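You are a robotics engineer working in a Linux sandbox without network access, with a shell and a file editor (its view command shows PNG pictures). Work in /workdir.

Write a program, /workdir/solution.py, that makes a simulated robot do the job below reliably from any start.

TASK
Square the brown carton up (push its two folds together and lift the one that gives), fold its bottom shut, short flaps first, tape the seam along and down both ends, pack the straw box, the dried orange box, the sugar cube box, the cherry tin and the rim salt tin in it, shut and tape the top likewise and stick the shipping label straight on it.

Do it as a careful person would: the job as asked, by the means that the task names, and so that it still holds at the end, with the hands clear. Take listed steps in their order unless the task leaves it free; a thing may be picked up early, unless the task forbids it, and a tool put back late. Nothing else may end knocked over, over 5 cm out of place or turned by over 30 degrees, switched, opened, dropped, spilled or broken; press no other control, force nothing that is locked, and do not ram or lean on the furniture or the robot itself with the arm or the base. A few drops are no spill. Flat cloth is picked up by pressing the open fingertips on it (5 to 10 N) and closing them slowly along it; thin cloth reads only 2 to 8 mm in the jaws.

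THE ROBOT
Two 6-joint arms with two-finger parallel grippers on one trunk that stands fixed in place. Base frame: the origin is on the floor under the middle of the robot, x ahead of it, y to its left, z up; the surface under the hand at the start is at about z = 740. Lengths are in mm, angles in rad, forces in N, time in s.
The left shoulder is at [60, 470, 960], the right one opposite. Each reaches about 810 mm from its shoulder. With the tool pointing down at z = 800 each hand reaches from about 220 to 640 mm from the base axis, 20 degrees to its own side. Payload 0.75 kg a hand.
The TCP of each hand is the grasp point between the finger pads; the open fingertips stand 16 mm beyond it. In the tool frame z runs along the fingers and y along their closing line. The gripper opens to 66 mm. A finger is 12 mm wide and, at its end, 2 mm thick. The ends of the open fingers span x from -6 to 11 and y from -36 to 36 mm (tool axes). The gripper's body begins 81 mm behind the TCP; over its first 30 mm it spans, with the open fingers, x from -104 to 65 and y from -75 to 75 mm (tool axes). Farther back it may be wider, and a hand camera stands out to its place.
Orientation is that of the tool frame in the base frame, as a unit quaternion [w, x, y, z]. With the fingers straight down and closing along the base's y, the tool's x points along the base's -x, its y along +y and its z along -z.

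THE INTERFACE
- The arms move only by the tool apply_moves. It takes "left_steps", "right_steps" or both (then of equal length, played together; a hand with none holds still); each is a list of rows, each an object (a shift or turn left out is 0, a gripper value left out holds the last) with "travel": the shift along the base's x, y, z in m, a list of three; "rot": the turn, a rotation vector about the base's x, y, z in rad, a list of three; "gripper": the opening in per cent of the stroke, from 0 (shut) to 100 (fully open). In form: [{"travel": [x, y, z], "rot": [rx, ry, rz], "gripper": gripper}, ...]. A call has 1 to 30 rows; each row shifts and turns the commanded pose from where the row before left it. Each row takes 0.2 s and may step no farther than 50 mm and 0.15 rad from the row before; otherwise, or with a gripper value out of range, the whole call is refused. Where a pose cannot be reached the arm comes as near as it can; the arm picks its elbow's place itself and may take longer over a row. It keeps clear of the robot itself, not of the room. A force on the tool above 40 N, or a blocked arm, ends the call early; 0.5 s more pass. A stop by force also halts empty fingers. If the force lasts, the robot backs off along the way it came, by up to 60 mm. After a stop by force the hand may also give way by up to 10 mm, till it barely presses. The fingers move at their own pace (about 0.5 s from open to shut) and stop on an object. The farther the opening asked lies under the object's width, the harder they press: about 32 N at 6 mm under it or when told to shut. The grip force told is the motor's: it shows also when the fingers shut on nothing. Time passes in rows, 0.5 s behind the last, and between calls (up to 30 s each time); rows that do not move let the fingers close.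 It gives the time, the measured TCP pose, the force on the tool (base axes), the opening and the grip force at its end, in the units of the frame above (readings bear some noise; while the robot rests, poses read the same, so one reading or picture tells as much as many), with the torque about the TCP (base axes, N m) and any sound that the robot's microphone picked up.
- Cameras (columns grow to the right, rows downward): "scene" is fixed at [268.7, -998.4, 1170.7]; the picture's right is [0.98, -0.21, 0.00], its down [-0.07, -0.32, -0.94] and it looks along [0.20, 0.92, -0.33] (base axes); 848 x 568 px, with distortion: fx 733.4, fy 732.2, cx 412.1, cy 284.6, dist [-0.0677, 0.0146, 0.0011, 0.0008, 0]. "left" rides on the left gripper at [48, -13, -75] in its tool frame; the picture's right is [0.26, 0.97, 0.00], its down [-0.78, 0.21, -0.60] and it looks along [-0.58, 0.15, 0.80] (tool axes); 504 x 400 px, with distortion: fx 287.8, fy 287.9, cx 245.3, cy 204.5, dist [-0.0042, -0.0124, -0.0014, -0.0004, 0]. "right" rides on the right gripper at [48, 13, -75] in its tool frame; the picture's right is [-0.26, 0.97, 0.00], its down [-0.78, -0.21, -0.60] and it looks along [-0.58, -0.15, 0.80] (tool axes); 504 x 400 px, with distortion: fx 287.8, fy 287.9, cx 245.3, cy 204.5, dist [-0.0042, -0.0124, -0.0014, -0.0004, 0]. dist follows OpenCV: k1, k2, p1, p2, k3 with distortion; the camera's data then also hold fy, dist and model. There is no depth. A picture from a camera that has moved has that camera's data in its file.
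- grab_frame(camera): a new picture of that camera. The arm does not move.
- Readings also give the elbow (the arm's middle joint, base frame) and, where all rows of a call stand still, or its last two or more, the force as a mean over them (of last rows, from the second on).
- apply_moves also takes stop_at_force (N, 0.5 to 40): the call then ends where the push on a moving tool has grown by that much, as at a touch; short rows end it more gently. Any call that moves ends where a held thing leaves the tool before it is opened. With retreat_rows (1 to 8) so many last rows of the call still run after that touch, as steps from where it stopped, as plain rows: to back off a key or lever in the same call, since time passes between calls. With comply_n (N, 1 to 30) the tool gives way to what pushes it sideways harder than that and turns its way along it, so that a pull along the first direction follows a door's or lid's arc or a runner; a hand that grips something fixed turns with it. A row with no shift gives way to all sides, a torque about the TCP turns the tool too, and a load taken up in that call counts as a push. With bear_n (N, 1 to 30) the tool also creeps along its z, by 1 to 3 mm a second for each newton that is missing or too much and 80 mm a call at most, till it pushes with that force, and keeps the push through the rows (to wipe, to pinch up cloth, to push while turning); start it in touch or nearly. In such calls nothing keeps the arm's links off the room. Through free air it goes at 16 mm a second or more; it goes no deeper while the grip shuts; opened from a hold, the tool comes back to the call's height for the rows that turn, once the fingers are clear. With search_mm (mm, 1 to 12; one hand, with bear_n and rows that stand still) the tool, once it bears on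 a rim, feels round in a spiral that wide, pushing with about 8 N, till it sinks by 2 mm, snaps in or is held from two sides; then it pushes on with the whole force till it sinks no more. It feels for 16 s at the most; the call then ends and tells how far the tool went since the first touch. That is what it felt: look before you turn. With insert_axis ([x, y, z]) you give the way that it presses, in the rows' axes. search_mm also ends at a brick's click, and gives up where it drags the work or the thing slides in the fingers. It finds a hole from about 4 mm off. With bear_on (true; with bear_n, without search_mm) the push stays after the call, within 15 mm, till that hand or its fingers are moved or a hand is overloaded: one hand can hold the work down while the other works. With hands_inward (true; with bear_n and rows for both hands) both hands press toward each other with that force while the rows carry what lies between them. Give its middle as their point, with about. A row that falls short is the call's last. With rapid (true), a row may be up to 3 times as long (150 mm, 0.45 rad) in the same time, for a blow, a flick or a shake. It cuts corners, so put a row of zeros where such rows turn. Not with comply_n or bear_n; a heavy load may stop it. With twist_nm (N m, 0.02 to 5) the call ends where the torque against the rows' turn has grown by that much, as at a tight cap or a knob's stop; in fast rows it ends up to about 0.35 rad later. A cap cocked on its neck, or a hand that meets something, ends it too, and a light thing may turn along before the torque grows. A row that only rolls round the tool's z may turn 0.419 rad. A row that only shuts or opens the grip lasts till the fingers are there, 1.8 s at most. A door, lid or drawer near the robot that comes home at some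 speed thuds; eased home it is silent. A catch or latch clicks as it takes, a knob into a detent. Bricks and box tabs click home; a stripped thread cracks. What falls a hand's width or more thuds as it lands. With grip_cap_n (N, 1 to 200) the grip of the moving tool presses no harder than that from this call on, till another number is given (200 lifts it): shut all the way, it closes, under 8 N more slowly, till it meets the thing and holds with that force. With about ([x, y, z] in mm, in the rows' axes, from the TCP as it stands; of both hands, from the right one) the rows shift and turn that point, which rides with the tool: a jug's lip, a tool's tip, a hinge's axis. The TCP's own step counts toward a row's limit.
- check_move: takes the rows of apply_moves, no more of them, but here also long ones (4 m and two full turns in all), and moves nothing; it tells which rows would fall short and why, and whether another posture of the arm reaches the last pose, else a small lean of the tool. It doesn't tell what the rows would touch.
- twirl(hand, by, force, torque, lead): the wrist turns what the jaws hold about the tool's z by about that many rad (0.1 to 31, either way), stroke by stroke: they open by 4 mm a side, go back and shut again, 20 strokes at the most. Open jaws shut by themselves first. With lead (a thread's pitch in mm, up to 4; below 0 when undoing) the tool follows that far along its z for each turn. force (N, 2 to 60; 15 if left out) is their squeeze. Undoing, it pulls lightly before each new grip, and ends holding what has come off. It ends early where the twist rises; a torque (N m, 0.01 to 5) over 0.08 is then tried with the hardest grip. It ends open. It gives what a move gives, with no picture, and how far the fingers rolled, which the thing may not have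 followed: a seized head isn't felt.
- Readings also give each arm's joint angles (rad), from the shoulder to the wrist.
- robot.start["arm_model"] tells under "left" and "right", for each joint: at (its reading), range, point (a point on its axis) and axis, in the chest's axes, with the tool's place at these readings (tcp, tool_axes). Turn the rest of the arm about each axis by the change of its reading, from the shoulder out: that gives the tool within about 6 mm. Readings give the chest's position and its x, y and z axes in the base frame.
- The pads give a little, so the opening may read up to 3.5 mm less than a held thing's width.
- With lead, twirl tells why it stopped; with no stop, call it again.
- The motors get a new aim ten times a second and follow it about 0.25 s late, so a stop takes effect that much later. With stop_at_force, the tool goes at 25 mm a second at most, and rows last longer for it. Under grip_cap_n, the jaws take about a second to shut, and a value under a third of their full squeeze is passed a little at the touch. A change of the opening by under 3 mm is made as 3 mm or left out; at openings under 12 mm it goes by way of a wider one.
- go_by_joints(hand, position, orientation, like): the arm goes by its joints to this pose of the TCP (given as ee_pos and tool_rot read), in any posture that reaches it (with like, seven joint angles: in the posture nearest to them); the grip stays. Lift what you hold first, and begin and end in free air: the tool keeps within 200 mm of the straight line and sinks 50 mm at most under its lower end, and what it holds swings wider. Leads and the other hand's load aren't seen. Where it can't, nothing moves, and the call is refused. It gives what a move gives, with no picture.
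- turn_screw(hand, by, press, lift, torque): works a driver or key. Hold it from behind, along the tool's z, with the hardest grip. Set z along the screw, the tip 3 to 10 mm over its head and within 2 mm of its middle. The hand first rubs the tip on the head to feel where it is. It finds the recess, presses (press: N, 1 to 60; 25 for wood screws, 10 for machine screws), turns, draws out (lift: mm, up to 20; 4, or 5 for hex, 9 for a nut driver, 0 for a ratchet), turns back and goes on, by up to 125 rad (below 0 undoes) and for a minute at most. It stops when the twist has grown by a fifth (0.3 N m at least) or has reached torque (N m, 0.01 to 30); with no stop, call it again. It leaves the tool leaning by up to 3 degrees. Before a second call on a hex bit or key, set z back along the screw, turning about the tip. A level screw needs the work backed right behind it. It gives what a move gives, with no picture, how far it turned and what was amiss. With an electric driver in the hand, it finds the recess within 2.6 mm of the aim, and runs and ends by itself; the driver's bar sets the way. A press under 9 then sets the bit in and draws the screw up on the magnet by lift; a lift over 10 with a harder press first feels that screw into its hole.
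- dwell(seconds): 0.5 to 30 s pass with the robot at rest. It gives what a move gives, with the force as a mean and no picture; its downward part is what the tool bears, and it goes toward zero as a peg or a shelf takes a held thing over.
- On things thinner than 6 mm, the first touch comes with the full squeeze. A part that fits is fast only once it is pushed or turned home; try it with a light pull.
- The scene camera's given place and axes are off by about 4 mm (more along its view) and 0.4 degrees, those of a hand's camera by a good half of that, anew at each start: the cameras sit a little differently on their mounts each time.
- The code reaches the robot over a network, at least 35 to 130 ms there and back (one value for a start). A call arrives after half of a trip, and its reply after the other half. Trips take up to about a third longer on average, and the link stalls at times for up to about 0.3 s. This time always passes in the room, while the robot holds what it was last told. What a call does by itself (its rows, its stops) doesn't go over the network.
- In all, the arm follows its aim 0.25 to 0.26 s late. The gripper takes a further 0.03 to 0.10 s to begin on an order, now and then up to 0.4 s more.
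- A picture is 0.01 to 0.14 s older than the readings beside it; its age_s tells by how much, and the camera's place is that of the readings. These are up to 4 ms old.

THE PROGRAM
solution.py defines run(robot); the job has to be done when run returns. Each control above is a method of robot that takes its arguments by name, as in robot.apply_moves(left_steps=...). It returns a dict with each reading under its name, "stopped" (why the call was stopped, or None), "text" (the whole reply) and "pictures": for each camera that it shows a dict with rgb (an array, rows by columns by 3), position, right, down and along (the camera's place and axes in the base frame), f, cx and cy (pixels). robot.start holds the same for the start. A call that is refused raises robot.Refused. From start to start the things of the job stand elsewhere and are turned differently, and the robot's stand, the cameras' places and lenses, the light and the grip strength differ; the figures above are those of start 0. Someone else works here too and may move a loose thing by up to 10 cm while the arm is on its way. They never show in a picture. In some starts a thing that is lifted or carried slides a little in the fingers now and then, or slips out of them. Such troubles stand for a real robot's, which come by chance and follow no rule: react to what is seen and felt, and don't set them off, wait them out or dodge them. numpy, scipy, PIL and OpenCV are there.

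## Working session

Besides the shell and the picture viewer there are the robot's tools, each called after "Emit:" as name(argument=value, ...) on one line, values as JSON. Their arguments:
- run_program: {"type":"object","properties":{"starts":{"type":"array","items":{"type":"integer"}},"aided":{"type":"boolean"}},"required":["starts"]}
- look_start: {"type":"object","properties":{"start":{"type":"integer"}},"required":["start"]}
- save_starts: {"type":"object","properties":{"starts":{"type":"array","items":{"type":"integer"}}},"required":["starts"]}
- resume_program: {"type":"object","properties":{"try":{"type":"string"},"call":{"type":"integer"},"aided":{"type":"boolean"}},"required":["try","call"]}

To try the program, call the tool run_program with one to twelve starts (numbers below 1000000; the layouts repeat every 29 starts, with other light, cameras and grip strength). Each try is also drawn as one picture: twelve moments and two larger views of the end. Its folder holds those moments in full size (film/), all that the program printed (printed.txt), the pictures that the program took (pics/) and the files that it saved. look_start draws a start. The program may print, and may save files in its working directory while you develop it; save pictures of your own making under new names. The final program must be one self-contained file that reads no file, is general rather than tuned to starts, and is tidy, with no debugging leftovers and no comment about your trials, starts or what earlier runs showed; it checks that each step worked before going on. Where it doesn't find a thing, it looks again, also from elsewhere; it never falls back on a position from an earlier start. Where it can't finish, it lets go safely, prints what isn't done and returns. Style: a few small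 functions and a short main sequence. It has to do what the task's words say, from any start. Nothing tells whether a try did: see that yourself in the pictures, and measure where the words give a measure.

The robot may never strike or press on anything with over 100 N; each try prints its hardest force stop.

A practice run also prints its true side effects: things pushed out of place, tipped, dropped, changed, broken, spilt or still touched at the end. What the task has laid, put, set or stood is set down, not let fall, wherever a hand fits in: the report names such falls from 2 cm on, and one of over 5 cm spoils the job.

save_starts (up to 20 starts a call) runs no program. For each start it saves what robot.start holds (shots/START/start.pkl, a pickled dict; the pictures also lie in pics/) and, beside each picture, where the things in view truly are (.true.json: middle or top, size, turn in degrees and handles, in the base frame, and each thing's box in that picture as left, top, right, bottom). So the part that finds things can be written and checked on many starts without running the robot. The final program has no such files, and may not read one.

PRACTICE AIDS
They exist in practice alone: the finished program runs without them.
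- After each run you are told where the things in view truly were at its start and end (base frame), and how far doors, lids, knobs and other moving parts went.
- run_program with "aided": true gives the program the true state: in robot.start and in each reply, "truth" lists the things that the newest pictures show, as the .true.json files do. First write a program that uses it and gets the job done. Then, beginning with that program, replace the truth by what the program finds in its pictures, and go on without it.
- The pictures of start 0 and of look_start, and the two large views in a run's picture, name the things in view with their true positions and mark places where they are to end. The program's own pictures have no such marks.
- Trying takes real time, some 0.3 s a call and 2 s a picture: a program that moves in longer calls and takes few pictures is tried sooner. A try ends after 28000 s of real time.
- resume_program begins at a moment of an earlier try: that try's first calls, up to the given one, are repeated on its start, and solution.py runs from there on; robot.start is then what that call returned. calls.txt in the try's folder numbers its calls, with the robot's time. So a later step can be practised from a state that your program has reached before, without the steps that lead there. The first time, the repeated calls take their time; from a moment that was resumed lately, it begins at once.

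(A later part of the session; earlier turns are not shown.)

```bash
cd /workdir && ls && cat core.py
```

```text
__pycache__
cal1.py
cal2.py
cal3.py
cal4.py
cal5.py
cal6.py
cal_006_start0.pkl
cal_006_start3.pkl
cols.py
core.py
dev.py
ex.py
ff.py
fing.py
g1.py
g2.py
gun.py
lay.py
lib.py
mont.py
pics
runs
sheet.py
shots
solution.py
sq2.py
start0
steps.py
v
vis.py
import cv2
import numpy as np
from scipy.ndimage import map_coordinates
from scipy.optimize import least_squares
from scipy.spatial.transform import Rotation

X, Y, Z = np.eye(3)
TABLE = 740.0


class Failed(Exception):
    """A step that could not be done."""


# ---------------------------------------------------------------- geometry

def vec(*values):
    return np.array(values, float)


def unit(v):
    return np.asarray(v, float) / np.linalg.norm(v)


def rot(vector):
    return cv2.Rodrigues(np.asarray(vector, float))[0]


def turn(axis, degrees):
    return rot(unit(axis) * np.radians(degrees))


def rotvec(matrix):
    return Rotation.from_matrix(matrix).as_rotvec()


def cos(degrees):
    return np.cos(np.radians(degrees))


def sin(degrees):
    return np.sin(np.radians(degrees))


def pose(position=(0, 0, 0), axes=np.eye(3)):
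    m = np.eye(4)
    m[:3, :3], m[:3, 3] = axes, position
    return m


def inverse(m):
    return pose(-m[:3, :3].T @ m[:3, 3], m[:3, :3].T)


def apply(m, points):
    return np.asarray(points, float) @ m[:3, :3].T + m[:3, 3]


def shifted(m, by):
    return pose(m[:3, 3] + by, m[:3, :3])


def axes_from(z, x=None, y=None):
    """Axes with the given z and with x (or y) as near as may be to the one given."""
    z = unit(z)
    y = unit(np.cross(z, x)) if x is not None else unit(y - z * (z @ y))
    return np.column_stack([np.cross(y, z), y, z])


def between(a, b, t):
    return pose(a[:3, 3] + (b[:3, 3] - a[:3, 3]) * t, rot(rotvec(b[:3, :3] @ a[:3, :3].T) * t) @ a[:3, :3])


def gap(a, b):
    """Distance (mm) and angle (rad) between two poses."""
    return np.linalg.norm(a[:3, 3] - b[:3, 3]), np.linalg.norm(rotvec(b[:3, :3] @ a[:3, :3].T))


# ---------------------------------------------------------------- the arms

UPPER_ARM, FOREARM, HAND, CRANK = 305.94, 300.0, 199.7, 0.1974
LOW = vec(-3.054, -1.815, 0.035, -3.054, -1.833, -3.054)
HIGH = vec(3.054, 1.222, 3.107, 3.054, 2.199, 3.054)
STROKE = 66.0


class Arm:
    """Kinematics of one arm, the errors of its readings and what it was last told."""

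    def __init__(self, name, side):
        self.name, self.side = name, side
        self.shoulder = vec(60, 470 * side, 960)
        self.camera = pose((48, -13 * side, -75), axes_from((-0.577, 0.154 * side, 0.802), x=(0.257 * side, 0.966, 0)))
        self.offset = np.zeros(6)       # true joint angles less the read ones
        self.mount = np.zeros(6)        # the camera's true place on the hand less the given one
        self.tip = np.zeros(3)          # the fingers' true place on the hand less the given one
        self.bias = np.zeros(6)         # learned part of how far the joints trail everywhere
        self.trim = np.zeros(6)         # and in the present posture
        self.slack = np.zeros(6)        # which way each joint last moved, -1 to 1
        self.adrift = False             # whether its command is known only roughly
        self.read = self.q = self.aim = None

    def chain(self, q):
        """Tool pose, and a point on and the direction of each joint's axis."""
        base = rot(-self.side * q[0] * Z)
        elbow = self.shoulder + base @ rot(Y * (q[1] + CRANK)) @ Z * UPPER_ARM
        fore = base @ rot(Y * (q[1] + q[2]))
        wrist = elbow + fore[:, 2] * FOREARM
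        rolled = fore @ rot(-self.side * q[3] * Z)
        tool = rolled @ rot(Y * q[4]) @ rot(-self.side * q[5] * Z)
        points = np.array([self.shoulder, self.shoulder, elbow, wrist, wrist, wrist])
        axes = np.array([-self.side * Z, base[:, 1], base[:, 1],
                         -self.side * fore[:, 2], rolled[:, 1], -self.side * tool[:, 2]])
        return pose(wrist + tool[:, 2] * HAND, tool), points, axes

    def nominal(self, q):
        return self.chain(q)[0]

    def forward(self, q):
        return self.nominal(q) @ pose(self.tip)

    def solutions(self, tool, margin=0.08):
        """The elbow-up joint angles that give this tool pose, within the joints' ranges."""
        w = apply(tool, -self.tip - Z * HAND) - self.shoulder
        d = np.linalg.norm(w)
        if not 120 < d < UPPER_ARM + FOREARM - 3:
            return []
        heading, slope = np.arctan2(w[1], w[0]), np.arctan2(np.hypot(w[0], w[1]), w[2])
        upper = slope - np.arccos((UPPER_ARM ** 2 + d * d - FOREARM ** 2) / (2 * UPPER_ARM * d)) - CRANK
        fore = slope + np.arccos((FOREARM ** 2 + d * d - UPPER_ARM ** 2) / (2 * FOREARM * d))
        m = (rot(heading * Z) @ rot(fore * Y)).T @ tool[:3, :3]
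        found = []
        for s in (1, -1):
            q = vec(-self.side * heading, upper, fore - upper, -self.side * np.arctan2(s * m[1, 2], s * m[0, 2]),
                    s * np.arccos(np.clip(m[2, 2], -1, 1)), -self.side * np.arctan2(s * m[2, 1], -s * m[2, 0]))
            if (q - self.offset > LOW + margin).all() and (q - self.offset < HIGH - margin).all():
                found.append(q)
        return found

    def solve(self, tool, near):
        found = self.solutions(tool)
        if not found:
            raise Failed(f"the {self.name} arm cannot reach {np.round(tool[:3, 3])}")
        return min(found, key=lambda q: np.abs(q - near).sum())

    def weight_torques(self, q):
        """Torque (N m) of the arm's own weight about the shoulder and the elbow."""
        tool, (shoulder, _, elbow, wrist, _, _), axes = self.chain(q)
        ahead = np.cross(axes[1], Z) * 9.81e-3
        hand, fore = wrist + tool[:3, 2] * 75, (elbow + wrist) / 2
        return (ahead @ (0.56 * (elbow - shoulder) + 0.75 * (fore - shoulder) + hand - shoulder),
                ahead @ (0.75 * (fore - elbow) + hand - elbow))

    def true_joints(self, read):
        return read + self.offset + vec(0, np.radians(0.025) * (self.weight_torques(read)[0] - 6), 0, 0, 0, 0)

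    def aim_for(self, q, slack):
        """The pose to command so that, after sag and friction, the joints truly stand at q."""
        shoulder, elbow = self.weight_torques(q)
        tool, _, axes = self.chain(q)
        wrist = axes @ np.cross(Z, tool[:3, 2])
        sag = vec(0, -0.18 * shoulder, -0.08 * elbow, -0.55 * wrist[3], -0.35 * wrist[4], 0)
        friction = vec(0.2, 0.44 + 0.08 * abs(shoulder), 0.45, 0.17, 0.21, 0.24)
        lead = np.radians(sag + friction * slack) + self.bias + self.trim
        return self.nominal(2 * q - self.true_joints(q) + lead)

    @property
    def goal(self):
        """Where the tool is meant to be."""
        return self.forward(self.q)

    @property
    def tool(self):
        """Where the tool truly is."""
        return self.forward(self.true_joints(self.read))


class Rig:
    """Both arms and the cameras, in true coordinates."""

    def __init__(self, robot):
        self.robot = robot
        self.left, self.right = self.arms = Arm("left", 1), Arm("right", -1)
        self.tones = {}
        self.take(robot.start)
        for arm in self.arms:
            self.jump(arm, parked(arm))

    def take(self, reply):
        if "left_ee_pos" in reply:
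            self.reply = reply
            for arm in self.arms:
                arm.read = np.delete(reply[arm.name + "_joint angles"], 2).astype(float)
        return reply

    def call(self, control, **arguments):
        return self.take(getattr(self.robot, control)(**arguments))

    def jump(self, arm, q):
        """Go far by the robot's own planner, which also makes its command known."""
        arm.q, arm.slack, arm.trim = q, np.sign(q - arm.read), np.zeros(6)
        arm.aim, arm.adrift = arm.aim_for(q, arm.slack), False
        self.call("go_by_joints", hand=arm.name, position=arm.aim[:3, 3].tolist(), like=np.insert(q, 2, 0).tolist(),
                  orientation=np.roll(Rotation.from_matrix(arm.aim[:3, :3]).as_quat(), 1).tolist())

    def resync(self, arm):
        arm.q, arm.slack, arm.trim = arm.true_joints(arm.read), np.zeros(6), np.zeros(6)
        arm.aim, arm.adrift = arm.aim_for(arm.q, arm.slack), True

    def width(self, arm):
        return self.reply[arm.name + "_grip_width"]

    def force(self, arm):
        return np.array(self.reply[arm.name + "_force"], float)

    def look(self, arm=None):
        """A new picture from a hand's camera, or from the scene's."""
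        name = arm.name if arm else "scene"
        view = View(self.call("grab_frame", camera=name)["pictures"][name], arm)
        self.tones.setdefault(name, view.balance(self.tones.get(name)))
        return view

    def play(self, tracks, grips=None, **options):
        """Run through lists of joint angles, one row each. True unless the robot stopped it."""
        count = max(len(track) for track in tracks.values())
        for first in range(0, count, 30):
            steps = {}
            for arm, track in tracks.items():
                rows = steps[arm.name + "_steps"] = []
                for i in range(first, min(first + 30, count)):
                    q = track[min(i, len(track) - 1)]
                    arm.slack = np.clip(arm.slack + (q - arm.q) / 0.004, -1, 1)
                    arm.trim = arm.trim * np.exp(-np.abs(q - arm.q) / 0.1)
                    aim = arm.aim_for(q, arm.slack)
                    distance, angle = gap(arm.aim, aim)
                    aim = between(arm.aim, aim, min(1, 49.5 / max(distance, 1), 0.149 / max(angle, 0.01)))
                    rows.append({"travel": ((aim[:3, 3] - arm.aim[:3, 3]) / 1000).tolist(),
                                 "rot": rotvec(aim[:3, :3] @ arm.aim[:3, :3].T).tolist()})
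                    if grips and arm in grips:
                        rows[-1]["gripper"] = float(np.clip(100 * grips[arm] / STROKE, 0, 100))
                    arm.q, arm.aim = q, aim
            reply = self.call("apply_moves", **steps, **options)
            if reply["stopped"] or "out of reach" in reply["text"]:
                for arm in tracks:
                    self.resync(arm)
                return False
        return True

    def move(self, ways, speed=120, grips=None, **options):
        """Move the tools in straight lines through their lists of poses, in step with each other."""
        tracks = {arm: [arm.q] for arm in ways}
        for poses in zip(*ways.values()):
            starts = [arm.forward(tracks[arm][-1]) for arm in ways]
            longest = max(max(d, 330 * a) for d, a in map(gap, starts, poses))
            count = max(1, int(np.ceil(longest / (0.2 * speed))))
            for arm, start, end in zip(ways, starts, poses):
                for i in range(count):
                    tracks[arm].append(arm.solve(between(start, end, (i + 1) / count), tracks[arm][-1]))
        return self.play({arm: track[1:] for arm, track in tracks.items()}, grips, **options)

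    def go(self, arm, *poses, grip=None, **options):
        return self.move({arm: poses}, grips=None if grip is None else {arm: grip}, **options)

    def swing(self, targets, grips=None, speed=190):
        """Move to the given joint angles through joint space."""
        tracks = {}
        for arm, q in targets.items():
            if arm.adrift or q[4] * arm.q[4] < 0.03:
                self.jump(arm, q)
            fine = [arm.forward(arm.q + (q - arm.q) * t) for t in np.linspace(0, 1, 13)]
            longest = 12 * max(max(d, 330 * a) for d, a in map(gap, fine, fine[1:]))
            count = int(max(longest, 200 * np.abs(q - arm.q).max()) / (0.2 * speed)) + 1
            tracks[arm] = [arm.q + (q - arm.q) * (i + 1) / count for i in range(count)]
        return self.play(tracks, grips)

    def grip(self, arm, width, **options):
        return self.play({arm: [arm.q]}, {arm: width}, **options)

    def settle(self, *arms, within=1.2):
        """In free air, take out what the joints still trail."""
        for _ in range(3):
            late = [arm for arm in arms if gap(arm.tool, arm.goal)[0] > within]
            if not late:
                return
            for arm in late:
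                error = arm.q - arm.true_joints(arm.read)
                off = np.abs(error) > 0.0015
                arm.bias = arm.bias + 0.1 * error
                arm.trim = arm.trim + off * np.where(error * arm.slack > 0, 0.8, 0.4) * error
                arm.slack = np.where(off, np.sign(error), arm.slack)
            self.play({arm: [arm.q] for arm in late})


# ---------------------------------------------------------------- pictures

CARD_WARMTH = 0.35      # log(red / blue) of the carton, above the table's


class View:
    """A picture, with the true place of the camera that took it."""

    def __init__(self, picture, arm=None):
        self.rgb, self.arm = picture["rgb"], arm
        self.matrix = np.array([[picture["f"], 0, picture["cx"]], [0, picture["fy"], picture["cy"]], [0, 0, 1]])
        self.dist = np.array(picture["dist"], float)
        self.pose = pose(picture["position"], axes_from(picture["along"], x=picture["right"]))
        if arm:
            self.read = arm.read
            self.on_hand = inverse(arm.nominal(arm.read)) @ self.pose
            self.place()
        smooth = cv2.GaussianBlur(self.rgb.astype(np.float32), (0, 0), 0.7) + 4
        red, green, blue = np.log(smooth).transpose(2, 0, 1)
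        self.warm, self.green, self.bright = red - blue, green - (red + blue) / 2, smooth.max(2)

    def place(self):
        """Work out a hand camera's true pose from what is known of its arm's errors."""
        arm = self.arm
        self.mounted = pose(self.on_hand[:3, 3] + arm.mount[:3], rot(arm.mount[3:]) @ self.on_hand[:3, :3])
        self.tool = arm.forward(arm.true_joints(self.read))
        self.pose = self.tool @ self.mounted

    def balance(self, tone=None):
        """Make the colours relative to the table's; without a guess at its tone, find it beside the carton's."""
        grid = np.stack(np.meshgrid(np.arange(280, 660, 5.0), np.arange(-480, 520, 5.0), [TABLE]), -1).reshape(-1, 3)
        warm, green, bright = (self.sample(image, grid) for image in (self.warm, self.green, self.bright))
        lit = (bright > 60) & (np.abs(green) < 0.13)
        if tone is None:
            levels = np.arange(-0.2, 1.0, 0.01)
            table, card = ((np.abs(warm[lit, None] - levels - d) < 0.05).sum(0) for d in (0, CARD_WARMTH))
            tone = vec(levels[np.argmax(table * (card + 0.1 * lit.sum()))], 0.02)
        table = lit & (np.abs(warm - tone[0]) < 0.09)
        if table.sum() > 150:
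            tone = vec(np.median(warm[table]), np.median(green[table]))
        self.warm, self.green = self.warm - tone[0], self.green - tone[1]
        return tone

    def cardboard(self):
        """How much each pixel looks like the carton, and how much like the table."""
        plain = ramp(np.abs(self.green - 0.01), 0.17, 0.1)
        warm = ramp(self.warm, 0.02, CARD_WARMTH - 0.02)
        return (warm * plain * ramp(self.warm, 0.72, 0.58) * ramp(self.bright, 28, 42),
                (1 - warm) * ramp(self.bright, 45, 60))

    def project(self, points, camera=None):
        camera = self.pose if camera is None else camera
        c = (np.asarray(points, float) - camera[:3, 3]) @ camera[:3, :3]
        depth = np.maximum(c[..., 2], 5)
        x, y = c[..., 0] / depth, c[..., 1] / depth
        k1, k2, p1, p2, k3 = self.dist
        r2 = np.minimum(x * x + y * y, 1.6)
        scale = 1 + r2 * (k1 + r2 * (k2 + r2 * k3))
        u = x * scale + 2 * p1 * x * y + p2 * (r2 + 2 * x * x)
        v = y * scale + p1 * (r2 + 2 * y * y) + 2 * p2 * x * y
        return np.stack([u, v], -1) * self.matrix[[0, 1], [0, 1]] + self.matrix[:2, 2]

    def sample(self, image, points, outside=0):
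        uv = self.project(points)
        return map_coordinates(image, [uv[..., 1], uv[..., 0]], order=1, cval=outside)

    def on_level(self, pixels, z):
        flat = cv2.undistortPoints(np.asarray(pixels, float).reshape(-1, 1, 2), self.matrix, self.dist).reshape(-1, 2)
        rays = np.c_[flat, np.ones(len(flat))] @ self.pose[:3, :3].T
        return self.pose[:3, 3] + rays * ((z - self.pose[2, 3]) / rays[:, 2:])


# ---------------------------------------------------------------- fitting shapes to pictures

CUBE = np.array([[i, j, k] for i in (-0.5, 0.5) for j in (-0.5, 0.5) for k in (-0.5, 0.5)])


def block(centre, size, axes=np.eye(3)):
    return np.asarray(centre, float) + (CUBE * size) @ axes.T


def ramp(image, low, high):
    return np.clip((image - low) / (high - low), 0, 1)


def hulls(view, parts, camera=None):
    """The picture of convex parts: their corners' pixels, the order round each, and the mask of all."""
    pixels = view.project(parts, camera)
    rings = [cv2.convexHull(p.astype(np.float32), returnPoints=False)[:, 0] for p in pixels]
    mask = np.zeros(view.bright.shape, np.uint8)
    for p, ring in zip(pixels, rings):
        cv2.fillConvexPoly(mask, np.round(p[ring] * 8).astype(np.int32), 1, shift=3)
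    return pixels, rings, cv2.morphologyEx(mask, cv2.MORPH_CLOSE, np.ones((5, 5), np.uint8))


def spots(parts, marks):
    """Points on edges, each given as part, corner, next corner and share of the way."""
    part, first, second = marks[:, :3].astype(int).T
    return parts[part, first] * (1 - marks[:, 3:]) + parts[part, second] * marks[:, 3:]


def outline(view, parts, camera=None, spacing=6):
    """Marks along the parts' common outline, with their pixels and outward normals."""
    pixels, rings, mask = hulls(view, parts, camera)
    marks, normals = [(0, 0, 0, 0)], [(0, 0)]
    for part, (p, ring) in enumerate(zip(pixels, rings)):
        for i, j in zip(ring, np.roll(ring, -1)):
            edge = p[j] - p[i]
            length = np.linalg.norm(edge)
            if 0.5 * spacing < length < 2000:
                normal = vec(edge[1], -edge[0]) / length
                count = max(1, int(length / spacing))
                marks += [(part, i, j, (k + 0.5) / count) for k in range(count)]
                normals += [normal * np.sign(normal @ (p[i] - p.mean(0)))] * count
    marks, normals = np.array(marks, float)[1:], np.array(normals, float)[1:]
    at = view.project(spots(parts, marks), camera)
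    beyond = at + 2 * normals
    keep = map_coordinates(mask, [beyond[:, 1], beyond[:, 0]], order=0, cval=1) == 0
    return marks[keep], at[keep], normals[keep]


def find_steps(inside, outside, at, normals, reach):
    """Along each normal, the pixel where 'inside' gives way to 'outside', and whether there is one."""
    along = np.arange(-reach - 3, reach + 3.1, 0.5)
    line = at[:, None] + normals[:, None] * along[None, :, None]
    ins, outs = (map_coordinates(image, [line[..., 1], line[..., 0]], order=1) for image in (inside, outside))
    ins, outs = (np.lib.stride_tricks.sliding_window_view(a, 13, axis=1) for a in (ins, outs))
    score = ins[..., :5].mean(2) * outs[..., 8:].mean(2)
    best = np.argmax(score * (1 - 0.2 * np.abs(along[6:-6]) / reach), 1)
    rows = np.arange(len(at))
    share = ins[rows, best] / (ins[rows, best] + outs[rows, best] + 1e-3)
    return score[rows, best] > 0.5, at + normals * (along[best + 6] + (share.sum(1) - 6.5) / 2)[:, None]


def fit(views, build, start, sigma, reaches, colours, spacing=6):
    """Adjust the numbers of a shape, build(numbers), until its outline lies on the pictures' edges.

    Returns the numbers and the share of the outline's visible marks that found their edge."""
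    numbers, images = np.array(start, float), [colours(view) for view in views]
    for reach in reaches:
        parts, matches, seen = build(numbers), [], 0
        for view, (inside, outside) in zip(views, images):
            marks, at, normals = outline(view, parts, spacing=spacing)
            if len(marks):
                found, edge = find_steps(inside, outside, at, normals, reach)
                matches.append((view, marks[found], edge[found], normals[found]))
                seen += (map_coordinates(inside + outside, [at[:, 1], at[:, 0]], order=0) > 0.5).sum()

        def misses(x):
            shape = build(x)
            return np.concatenate([((view.project(spots(shape, marks)) - edge) * normals).sum(1)
                                   for view, marks, edge, normals in matches] + [(x - start) / sigma])

        numbers = least_squares(misses, numbers, loss="soft_l1", f_scale=max(0.5, reach / 8),
                                x_scale=sigma, max_nfev=8).x
    return numbers, (np.abs(misses(numbers)[:-len(numbers)]) < 1.5).sum() / max(seen, 25)


# ---------------------------------------------------------------- the carton's shape

LENGTH, WIDTH, BOARD, FLAP = 240.0, 170.0, 3.6, 86.0
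HINGE_HEIGHTS = 51.0, 47.0      # of the long and the short flaps, from the walls' middle


def carton_parts(square, bottom=(0, 0, 0, 0), top=(0, 0, 0, 0)):
    """Walls and flaps round the carton's middle: x along it, y across it, z to its top.

    square is the angle at the folds; the flaps' angles go front, right, back, left, and 90 is shut."""
    across = vec(-cos(square), sin(square), 0) * WIDTH / 2
    corners = [X * LENGTH / 2 - across, -X * LENGTH / 2 - across, -X * LENGTH / 2 + across, X * LENGTH / 2 + across]
    parts = []
    for i in range(4):
        first, second = corners[i], corners[(i + 1) % 4]
        span, along, height = np.linalg.norm(second - first), unit(second - first), HINGE_HEIGHTS[i % 2]
        inward = vec(along[1], -along[0], 0)
        middle = (first + second - inward * BOARD) / 2
        parts.append(block(middle, (span, BOARD, 2 * height), np.column_stack([along, inward, Z])))
        for end, angle in ((-Z, bottom[i]), (Z, top[i])):
            out, face = end * cos(angle) + inward * sin(angle), inward * cos(angle) - end * sin(angle)
            parts.append(block(middle + end * height + out * FLAP / 2, (span - 4, BOARD, FLAP),
                               np.column_stack([along, face, out])))
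    return np.array(parts)


def on_table(x, y, heading, z=0):
    return pose((x, y, TABLE + z), turn(Z, heading))


LYING = np.column_stack([Y, Z, X])      # the carton on its front wall, its top away from the robot
FLAT = apply(pose(Z * (BOARD + WIDTH / 2 * sin(2)), LYING), carton_parts(2))
FINGERTIPS = np.array([[(x, side * (STROKE / 2 + y), z)
                        for z, xs, ys in ((16, (-1.2, 8.6), (0, 1.5)), (-6, (-7, 12.9), (1, 11.7)))
                        for x in xs for y in ys] for side in (1, -1)])


# ---------------------------------------------------------------- finding the flat carton, and calibrating on it

def find_flat_carton(views):
    """x, y and heading of the rectangle that holds the most cardboard, with the least round it."""
    xs, ys = np.arange(60, 900, 5.0), np.arange(-520, 560, 5.0)
    grid = np.stack([*np.meshgrid(xs, ys, indexing="ij"), np.full((len(xs), len(ys)), TABLE + 10)], -1)
    evidence = np.clip(sum(view.sample(np.subtract(*view.cardboard()), grid) for view in views), -1, 1)
    patch = np.stack([*np.meshgrid(*[np.arange(-280, 281, 5.0)] * 2, indexing="ij"), np.zeros((113, 113))], -1)
    best = (0, None)
    for heading in range(-45, 46, 3):
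        local = np.abs(patch @ turn(Z, heading))
        beyond = np.maximum(local[..., 0] - HINGE_HEIGHTS[0] - FLAP, local[..., 1] - (LENGTH + WIDTH) / 2)
        kernel = (beyond < 0) - 1.0 * ((beyond >= 0) & (beyond < 30))
        score = cv2.filter2D(evidence, -1, kernel / (beyond < 0).sum(), borderType=cv2.BORDER_CONSTANT)
        i, j = np.unravel_index(score.argmax(), score.shape)
        best = max(best, (score[i, j], (xs[i], ys[j], heading)), key=lambda entry: entry[0])
    return np.array(best[1]) if best[0] > 0.6 else None


def fit_fingers(arm, views):
    """Find the camera's place on the hand from where the open fingertips show."""
    for reach in (18, 8, 4, 3):
        matches = []
        for view in views:
            view.place()
            marks, at, normals = outline(view, FINGERTIPS, view.mounted, spacing=4)
            light = ramp(view.bright / np.percentile(view.bright[:150], 70), 0.35, 0.8)
            found, edge = find_steps(1 - light, light, at, normals, reach)
            found &= spots(FINGERTIPS, marks)[:, 2] > -4
            matches.append((view, spots(FINGERTIPS, marks[found]), edge[found], normals[found]))

        def misses(x):
            return np.concatenate([((view.project(points, shifted(view.mounted, x - arm.mount[:3])) - edge) * normals)
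                                   .sum(1) for view, points, edge, normals in matches] + [x / 2.5])

        arm.mount[:3] = least_squares(misses, arm.mount[:3], loss="soft_l1", f_scale=0.5).x


def fit_arms(arms, views, place):
    """Find the errors of the arms' readings, and the flat carton's place, from pictures of it."""
    spread = np.r_[np.radians([1, 0.7, 0.7, 2, 2, 2, 0.25, 0.25, 0.25]), 1.5, 1.5, 1.5]
    sigma, start = np.r_[100, 100, 20, spread, spread], np.r_[place, np.zeros(24)]
    numbers, images = start, [view.cardboard() for view in views]

    def adopt(x):
        for arm, errors in zip(arms, x[3:].reshape(2, -1)):
            arm.offset, arm.mount[3:], arm.tip = np.split(errors, (6, 9))
        for view in views:
            view.place()
        return apply(on_table(*x[:3]), FLAT)

    for reach in (36, 24, 12, 6, 3, 3):
        parts, matches = adopt(numbers), []
        for view, (inside, outside) in zip(views, images):
            marks, at, normals = outline(view, parts, spacing=9)
            found, edge = find_steps(inside, outside, at, normals, reach)
            matches.append((view, marks[found], edge[found], normals[found]))

        def misses(x):
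            shape = adopt(x)
            return np.concatenate([((view.project(spots(shape, marks)) - edge) * normals).sum(1)
                                   for view, marks, edge, normals in matches] + [2 * (x - start) / sigma])

        numbers = least_squares(misses, numbers, loss="soft_l1", f_scale=max(0.5, reach / 8),
                                x_scale=sigma, max_nfev=5).x
    left = np.abs(misses(numbers)[:-len(numbers)])
    return numbers[:3], (left < 1.5).sum() / len(views)


DOWN = turn(Y, 180)


def viewpoint(arm, eye, target, down):
    """The tool pose that puts the camera at eye, with target above the picture's middle."""
    axes = axes_from(np.subtract(target, eye), y=np.asarray(down, float)) @ turn(X, -10)
    return pose(eye, axes) @ inverse(arm.camera)


def parked(arm):
    return arm.solve(pose((290, 440 * arm.side, 1100), turn(Z, -20 * arm.side) @ DOWN), vec(0, 0, 1.5, 0, 1.5, 0))


def park(rig, *arms):
    rig.swing({arm: parked(arm) for arm in arms}, {arm: STROKE for arm in arms})


def varied_postures(arm, target, count):
    """Joint angles that show the target to the arm's camera and differ as much as may be."""
    chance, found = np.random.default_rng(0), []
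    for _ in range(1500):
        eye = chance.uniform((220, -60, 1040), (480, 430, 1260)) * (1, arm.side, 1)
        tool = viewpoint(arm, eye, target, turn(Z, chance.uniform(-180, 180)) @ X)
        if tool[2, 3] > 980 and tool[0, 3] < 500 and tool[2, 2] < -0.3:
            found += [q for q in arm.solutions(tool, 0.35) if q[4] > 0.35 and abs(q[3]) < 1.5 and abs(q[5]) < 2]
    found, chosen = np.array(found), [parked(arm)]
    for _ in range(count):
        apart = np.linalg.norm((found[:, None] - np.array(chosen)) * (3, 3, 2, 1, 1, 0.7), axis=2).min(1)
        chosen.append(found[apart.argmax()])
    return sorted(chosen[1:], key=lambda q: q[5])


def survey(rig):
    """Find the flat carton and calibrate both arms on it. Returns its x, y and heading, and the pictures."""
    views, place = [], None
    for across in (0, 150, -150):
        for arm in rig.arms:
            tool = viewpoint(arm, (330, 170 * arm.side + across, 1230), (440, across, TABLE), X)
            for q in arm.solutions(tool)[:1]:
                rig.swing({arm: q})
                views.append(rig.look(arm))
                park(rig, arm)
        place = find_flat_carton(views)
        if place is not None:
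            break
    else:
        raise Failed("the flat carton was not found")
    for arm in rig.arms:
        for q in varied_postures(arm, vec(*place[:2], TABLE), 8):
            rig.swing({arm: q})
            views.append(rig.look(arm))
        park(rig, arm)
        fit_fingers(arm, [view for view in views if view.arm is arm])
    place, matched = fit_arms(rig.arms, views, place)
    if matched < 35:
        raise Failed("the arms could not be calibrated on the carton")
    for arm in rig.arms:
        arm.q = arm.true_joints(arm.q)
    return place, views
```

```bash
cd /workdir && cat steps.py dev.py solution.py
```

```text
from core import *

HELD = 100      # the angle at the folds while the open carton is carried


# ---------------------------------------------------------------- squaring the carton and standing it up

def pusher(contact, push, lean, up=Z):
    """The open fingers side by side, their tips at contact, leaning from -up towards push."""
    axes = axes_from(push * sin(lean) - up * cos(lean), x=push * cos(lean) + up * sin(lean))
    return pose(contact, axes) @ pose((-np.interp(lean, (80, 100), (8.6, -1.2)), 0, -16))


def on_end_wall(carton, square, side, across, lean, press=0, roll=0, height=0):
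    """The fingers on a short wall: in line with the carton's height, or across it with a roll of 90."""
    along, out = vec(-cos(square), sin(square), 0), side * vec(sin(square), cos(square), 0)
    contact = side * X * LENGTH / 2 + along * across + out * (BOARD - press) + Z * height
    return carton @ pusher(contact, -out, lean, along * cos(roll) - Z * sin(roll))


def lying(fold, square):
    """The carton on its front wall, with its left fold at the origin of fold."""
    return fold @ pose((0, -LENGTH / 2 - WIDTH / 2 * cos(square), BOARD + WIDTH / 2 * sin(square)), LYING)


def at_left_fold(fold, square, press):
    return fold @ pusher(vec(0, -press, np.interp(square, (25, 45), (6, 12))), -Y, np.interp(square, (30, 100), (24, 46)))


def at_right_fold(fold, square, press, below, lean=0):
    corner = vec(0, -LENGTH - WIDTH * cos(square) - BOARD * sin(square), BOARD + WIDTH * sin(square))
    return fold @ pusher(corner + Y * press, Y, lean) @ pose((-0.2 * below, 0, below))


def both(rig, pairs, **options):
    return rig.move(dict(zip(rig.arms, zip(*pairs))), **options)


def stretch(arm, tool):
    return np.linalg.norm(apply(tool, -Z * HAND) - arm.shoulder)


def easiest_slide(rig, fold, hands):
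    """How the left fold is to slide to the right with the angle, so that neither arm has to stretch."""
    slide = min(range(0, 171, 10), key=lambda by: max(map(stretch, rig.arms, hands(fold @ pose(-Y * by), 90))))
    return lambda square: fold @ pose(-Y * slide * max(0, 1 - cos(square) / cos(35)))


def break_folds(rig, flat):
    def hands(fold, square, press=3):
        return at_left_fold(fold, square, press), at_right_fold(fold, square, press, np.interp(square, (25, 90), (8, 30)))

    fold = easiest_slide(rig, flat @ pose(Y * 205), hands)
    wide = hands(fold(2), 2, -7)
    rig.swing({arm: arm.solve(shifted(tool, Z * 120), arm.q) for arm, tool in zip(rig.arms, wide)})
    both(rig, [[shifted(tool, Z * 15) for tool in wide]])
    rig.settle(*rig.arms)
    both(rig, [wide], speed=50)
    both(rig, [hands(fold(2), *stage) for stage in ((2, 8), (6, 25), (10, 25))], speed=25)
    both(rig, [hands(fold(2), square, 25) for square in (15, 20, 25)], speed=40)
    both(rig, [hands(fold(a), a, np.interp(a, (25, 45), (25, 3))) for a in range(30, 101, 5)], speed=70); rig.angles('open')
    both(rig, [hands(fold(a), a, -5) for a in range(95, 29, -5)], speed=70); rig.angles('rest')
    return fold(2)


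def take_up(rig, fold):
    def hands(fold, square, press=4):
        across, lean = np.interp(square, (21, 70), (-42, -32)), np.interp(square, (21, HELD), (100, 45))
        return (on_end_wall(lying(fold, square), square, 1, across, lean, press * sin(square)),
                at_right_fold(fold, square, press, 28))

    fold = easiest_slide(rig, fold, hands)
    aside = fold(21)[:3, 1] * 20
    left, right = hands(fold(21), 21, 0)
    both(rig, [(shifted(rig.left.goal, aside / 3 + Z * 8), shifted(right, Z * 45 - aside)),
               (shifted(left, aside + Z * 5), shifted(right, -aside)), (left, right)], speed=60); rig.angles()
    for r in (range(25,41,5),range(45,66,5),range(70,HELD+1,5)):
        both(rig, [hands(fold(a), a) for a in r], speed=60); rig.angles(); rig.show()
    carton = lying(fold(HELD), HELD)
    rig.go(rig.right, *(on_end_wall(carton, HELD, -1, 57, lean, 4) for lean in (15, 30, 45, 60)))
    rig.go(rig.left, *(on_end_wall(carton, HELD, 1, across, lean, 5, roll)
                       for across, lean, roll in ((12, 50, 0), (25, 62, 30), (36, 74, 60), (42, 85, 90))), speed=90)
    rig.angles('roll')
    carton = lying(fold(HELD), 90)
    both(rig, [(on_end_wall(carton, 90, 1, 42, 85, 16, 90), on_end_wall(carton, 90, -1, 42, 60, 16))], speed=60)
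    return carton
import pickle,sys,os
from core import *
np.set_printoptions(suppress=True,linewidth=200,precision=2)
class DevRig(Rig):
    n=0; verbose=True
    def __init__(s,robot):
        s.truth={}; s.mem={}; s.states={}; super().__init__(robot)
    def take(s,r):
        s.seen=[]
        for t in r.get('truth') or []: s.truth[t['name']]=t; s.seen.append(t['name'])
        return super().take(r)
    def call(s,control,**k):
        r=super().call(control,**k); s.n+=1
        extra=[l for l in r['text'].split('\n') if not l.startswith(('stops so far','left_','right_','time_s','chest','left joints','right joints','pictures','truth'))]
        if extra and control!='grab_frame': print(f'  #{s.n} >>',extra)
        return r
    def show(s,tag='',*arms):
        for a in arms or s.arms:
            t,g=a.tool,a.goal
            print(f"#{s.n} {tag} {a.name[0]} p{np.round(t[:3,3]).astype(int)} e{np.round(t[:3,3]-g[:3,3],1)} er{np.round(np.degrees(rotvec(t[:3,:3]@g[:3,:3].T)),1)} F{np.round(s.force(a)).astype(int)} w{s.width(a)} q{np.round(a.read,1)}")
    def snap(s,cam='scene',tag=''):
        cam=getattr(cam,'name',cam)
        r=s.call('grab_frame',camera=cam); p=r['pictures'][cam]; name=f'p_{s.n:03d}{tag}_{cam}'
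        cv2.imwrite(name+'.png',p['rgb'][:,:,::-1])
        pickle.dump(dict(pic=p,truth=r.get('truth'),r={k:v for k,v in s.reply.items() if k not in('pictures','truth')},arms=s.arms,tones=s.tones),open(name+'.pkl','wb'))
        return p
    def look(s,arm=None,tag=''):
        name=arm.name if arm else 'scene'
        view=View(s.snap(name,tag),arm); s.tones.setdefault(name,view.balance(s.tones.get(name))); return view
    def angles(s,tag=''):
        t=s.truth; c=t.get('brown carton',{}); i=t.get('brown carton inside',{})
        short=lambda k:''.join(w[0] if w not in('back','bottom') else {'back':'k','bottom':'B'}[w] for w in k.split()[2:]).replace('tf','T').replace('Bf','B')
        print(f'#{s.n} {tag}','front' ,c.get('centre') if 'brown carton' in s.seen else None,c.get('yaw'),c.get('tilt'),'in',i.get('top'),i.get('yaw'),' '.join(f"{short(k)}={t[k]['now']:.{1 if 'wall' in k else 0}f}" for k in sorted(s.seen) if 'now' in t[k] and 'carton' in k and abs(t[k]['now'])>.9 and 'back wall' not in k))
    def mark(s,name):
        d={k:v for k,v in s.__dict__.items() if k not in('robot','reply','states')}
        s.states[name]=pickle.dumps(d); pickle.dump(s.states,open('marks.pkl','wb')); print(f'== mark {name} at call {s.n}')
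    @classmethod
    def resume(cls,robot,run,name):
        s=cls.__new__(cls); s.states=pickle.load(open(f'/workdir/runs/{run}/marks.pkl','rb'))
        s.__dict__.update(pickle.loads(s.states[name])); s.robot=robot
        for a in s.arms: a.adrift=getattr(a,'adrift',False)
        s.take(robot.start); pickle.dump(s.states,open('marks.pkl','wb')); return s
DOWN=turn(Y,180)
def cal0(rig):
    rig.left.offset=np.radians([0.53,-0.1,0.1,-0.14,-2.0,0.3]); rig.left.mount=vec(3.8,1.4,-3.6,*np.radians([.19,-.43,0]))
    rig.right.offset=np.radians([1.48,0.0,-0.02,-3.08,-1.0,1.97]); rig.right.mount=vec(-1.9,-.2,2.5,*np.radians([-.25,-.15,0]))
    for a in rig.arms: rig.resync(a)
def viewpose(arm,eye,at,down):
    return pose(eye,axes_from(np.array(at,float)-eye,y=np.array(down,float)))@inverse(arm.camera)
def load(f):
    d=pickle.load(open(f,'rb')); cam=f.split('_')[-1][:-4]
    arm={'left':d['arms'][0],'right':d['arms'][1]}.get(cam); v=View(d['pic'],arm); v.d=d; v.balance(d.get('tones',{}).get(cam)); return v
def ortho(v,frame,ur,vr,s=3,grid=20,gamma=.55):
    """picture of the xy plane of frame; x to the right, y up"""
    u=np.arange(ur[0],ur[1],1/s); w=np.arange(vr[1],vr[0],-1/s); U,V=np.meshgrid(u,w)
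    uv=v.project(apply(frame,np.stack([U,V,0*U],-1))).astype(np.float32)
    im=cv2.remap(v.rgb[:,:,::-1],uv[...,0],uv[...,1],cv2.INTER_CUBIC); im=np.clip(255*(im/255.)**gamma,0,255).astype(np.uint8); o=im.copy()
    for a in range(int(np.ceil(ur[0]/grid))*grid,ur[1],grid):
        c=int((a-ur[0])*s); cv2.line(o,(c,0),(c,9999),(0,255,0),1); cv2.putText(im,str(a),(c+2,12),0,.4,(0,255,255),1)
    for a in range(int(np.ceil(vr[0]/grid))*grid,vr[1],grid):
        c=int((vr[1]-a)*s); cv2.line(o,(0,c),(9999,c),(0,255,0),1); cv2.putText(im,str(a),(2,c-2),0,.4,(0,255,255),1)
    return cv2.addWeighted(im,.75,o,.25,0)
import sys; sys.path.insert(0,'/workdir')
from dev import *
from steps import *
def run(robot):
    g=DevRig.resume(robot,'038_start0','rest'); L,R=g.arms
    F=on_table(*g.mem['place']); fold=g.mem['fold']
    C0=take_up(g,fold); g.angles('sq'); g.show(); g.snap()
    g.mem['C0']=C0; g.mark('square')
    hands=lambda C,ll,lr,press=16:(on_end_wall(C,90,1,42,ll,press,90),on_end_wall(C,90,-1,42,lr,press))
    C1=F@pose((0,0,200),LYING)
    both(g,[hands(shifted(C0,Z*40),85,65)],speed=50); g.angles('lift'); g.show()
    both(g,[hands(between(shifted(C0,Z*40),C1,t),85,65+25*t) for t in (.25,.5,.75,1)],speed=80); g.angles('up'); g.snap()
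    C2=F@pose((0,0,200),turn(Y,90)@LYING)
    both(g,[hands(between(C1,C2,t),85-25*t,90) for t in np.linspace(0,1,10)[1:]],speed=100); g.angles('turned'); g.snap()
    C3=shifted(C2,-Z*66)
    both(g,[hands(C3,60,90)],speed=50); g.angles('down'); g.show(); g.snap(); g.mem['C3']=C3; g.mark('stood')
    both(g,[hands(C3,60,90,-45)],speed=40); g.angles('free'); g.snap()
    both(g,[hands(shifted(C3,Z*150),60,90,-60)]); g.snap(); g.angles(); g.mark('free')
```

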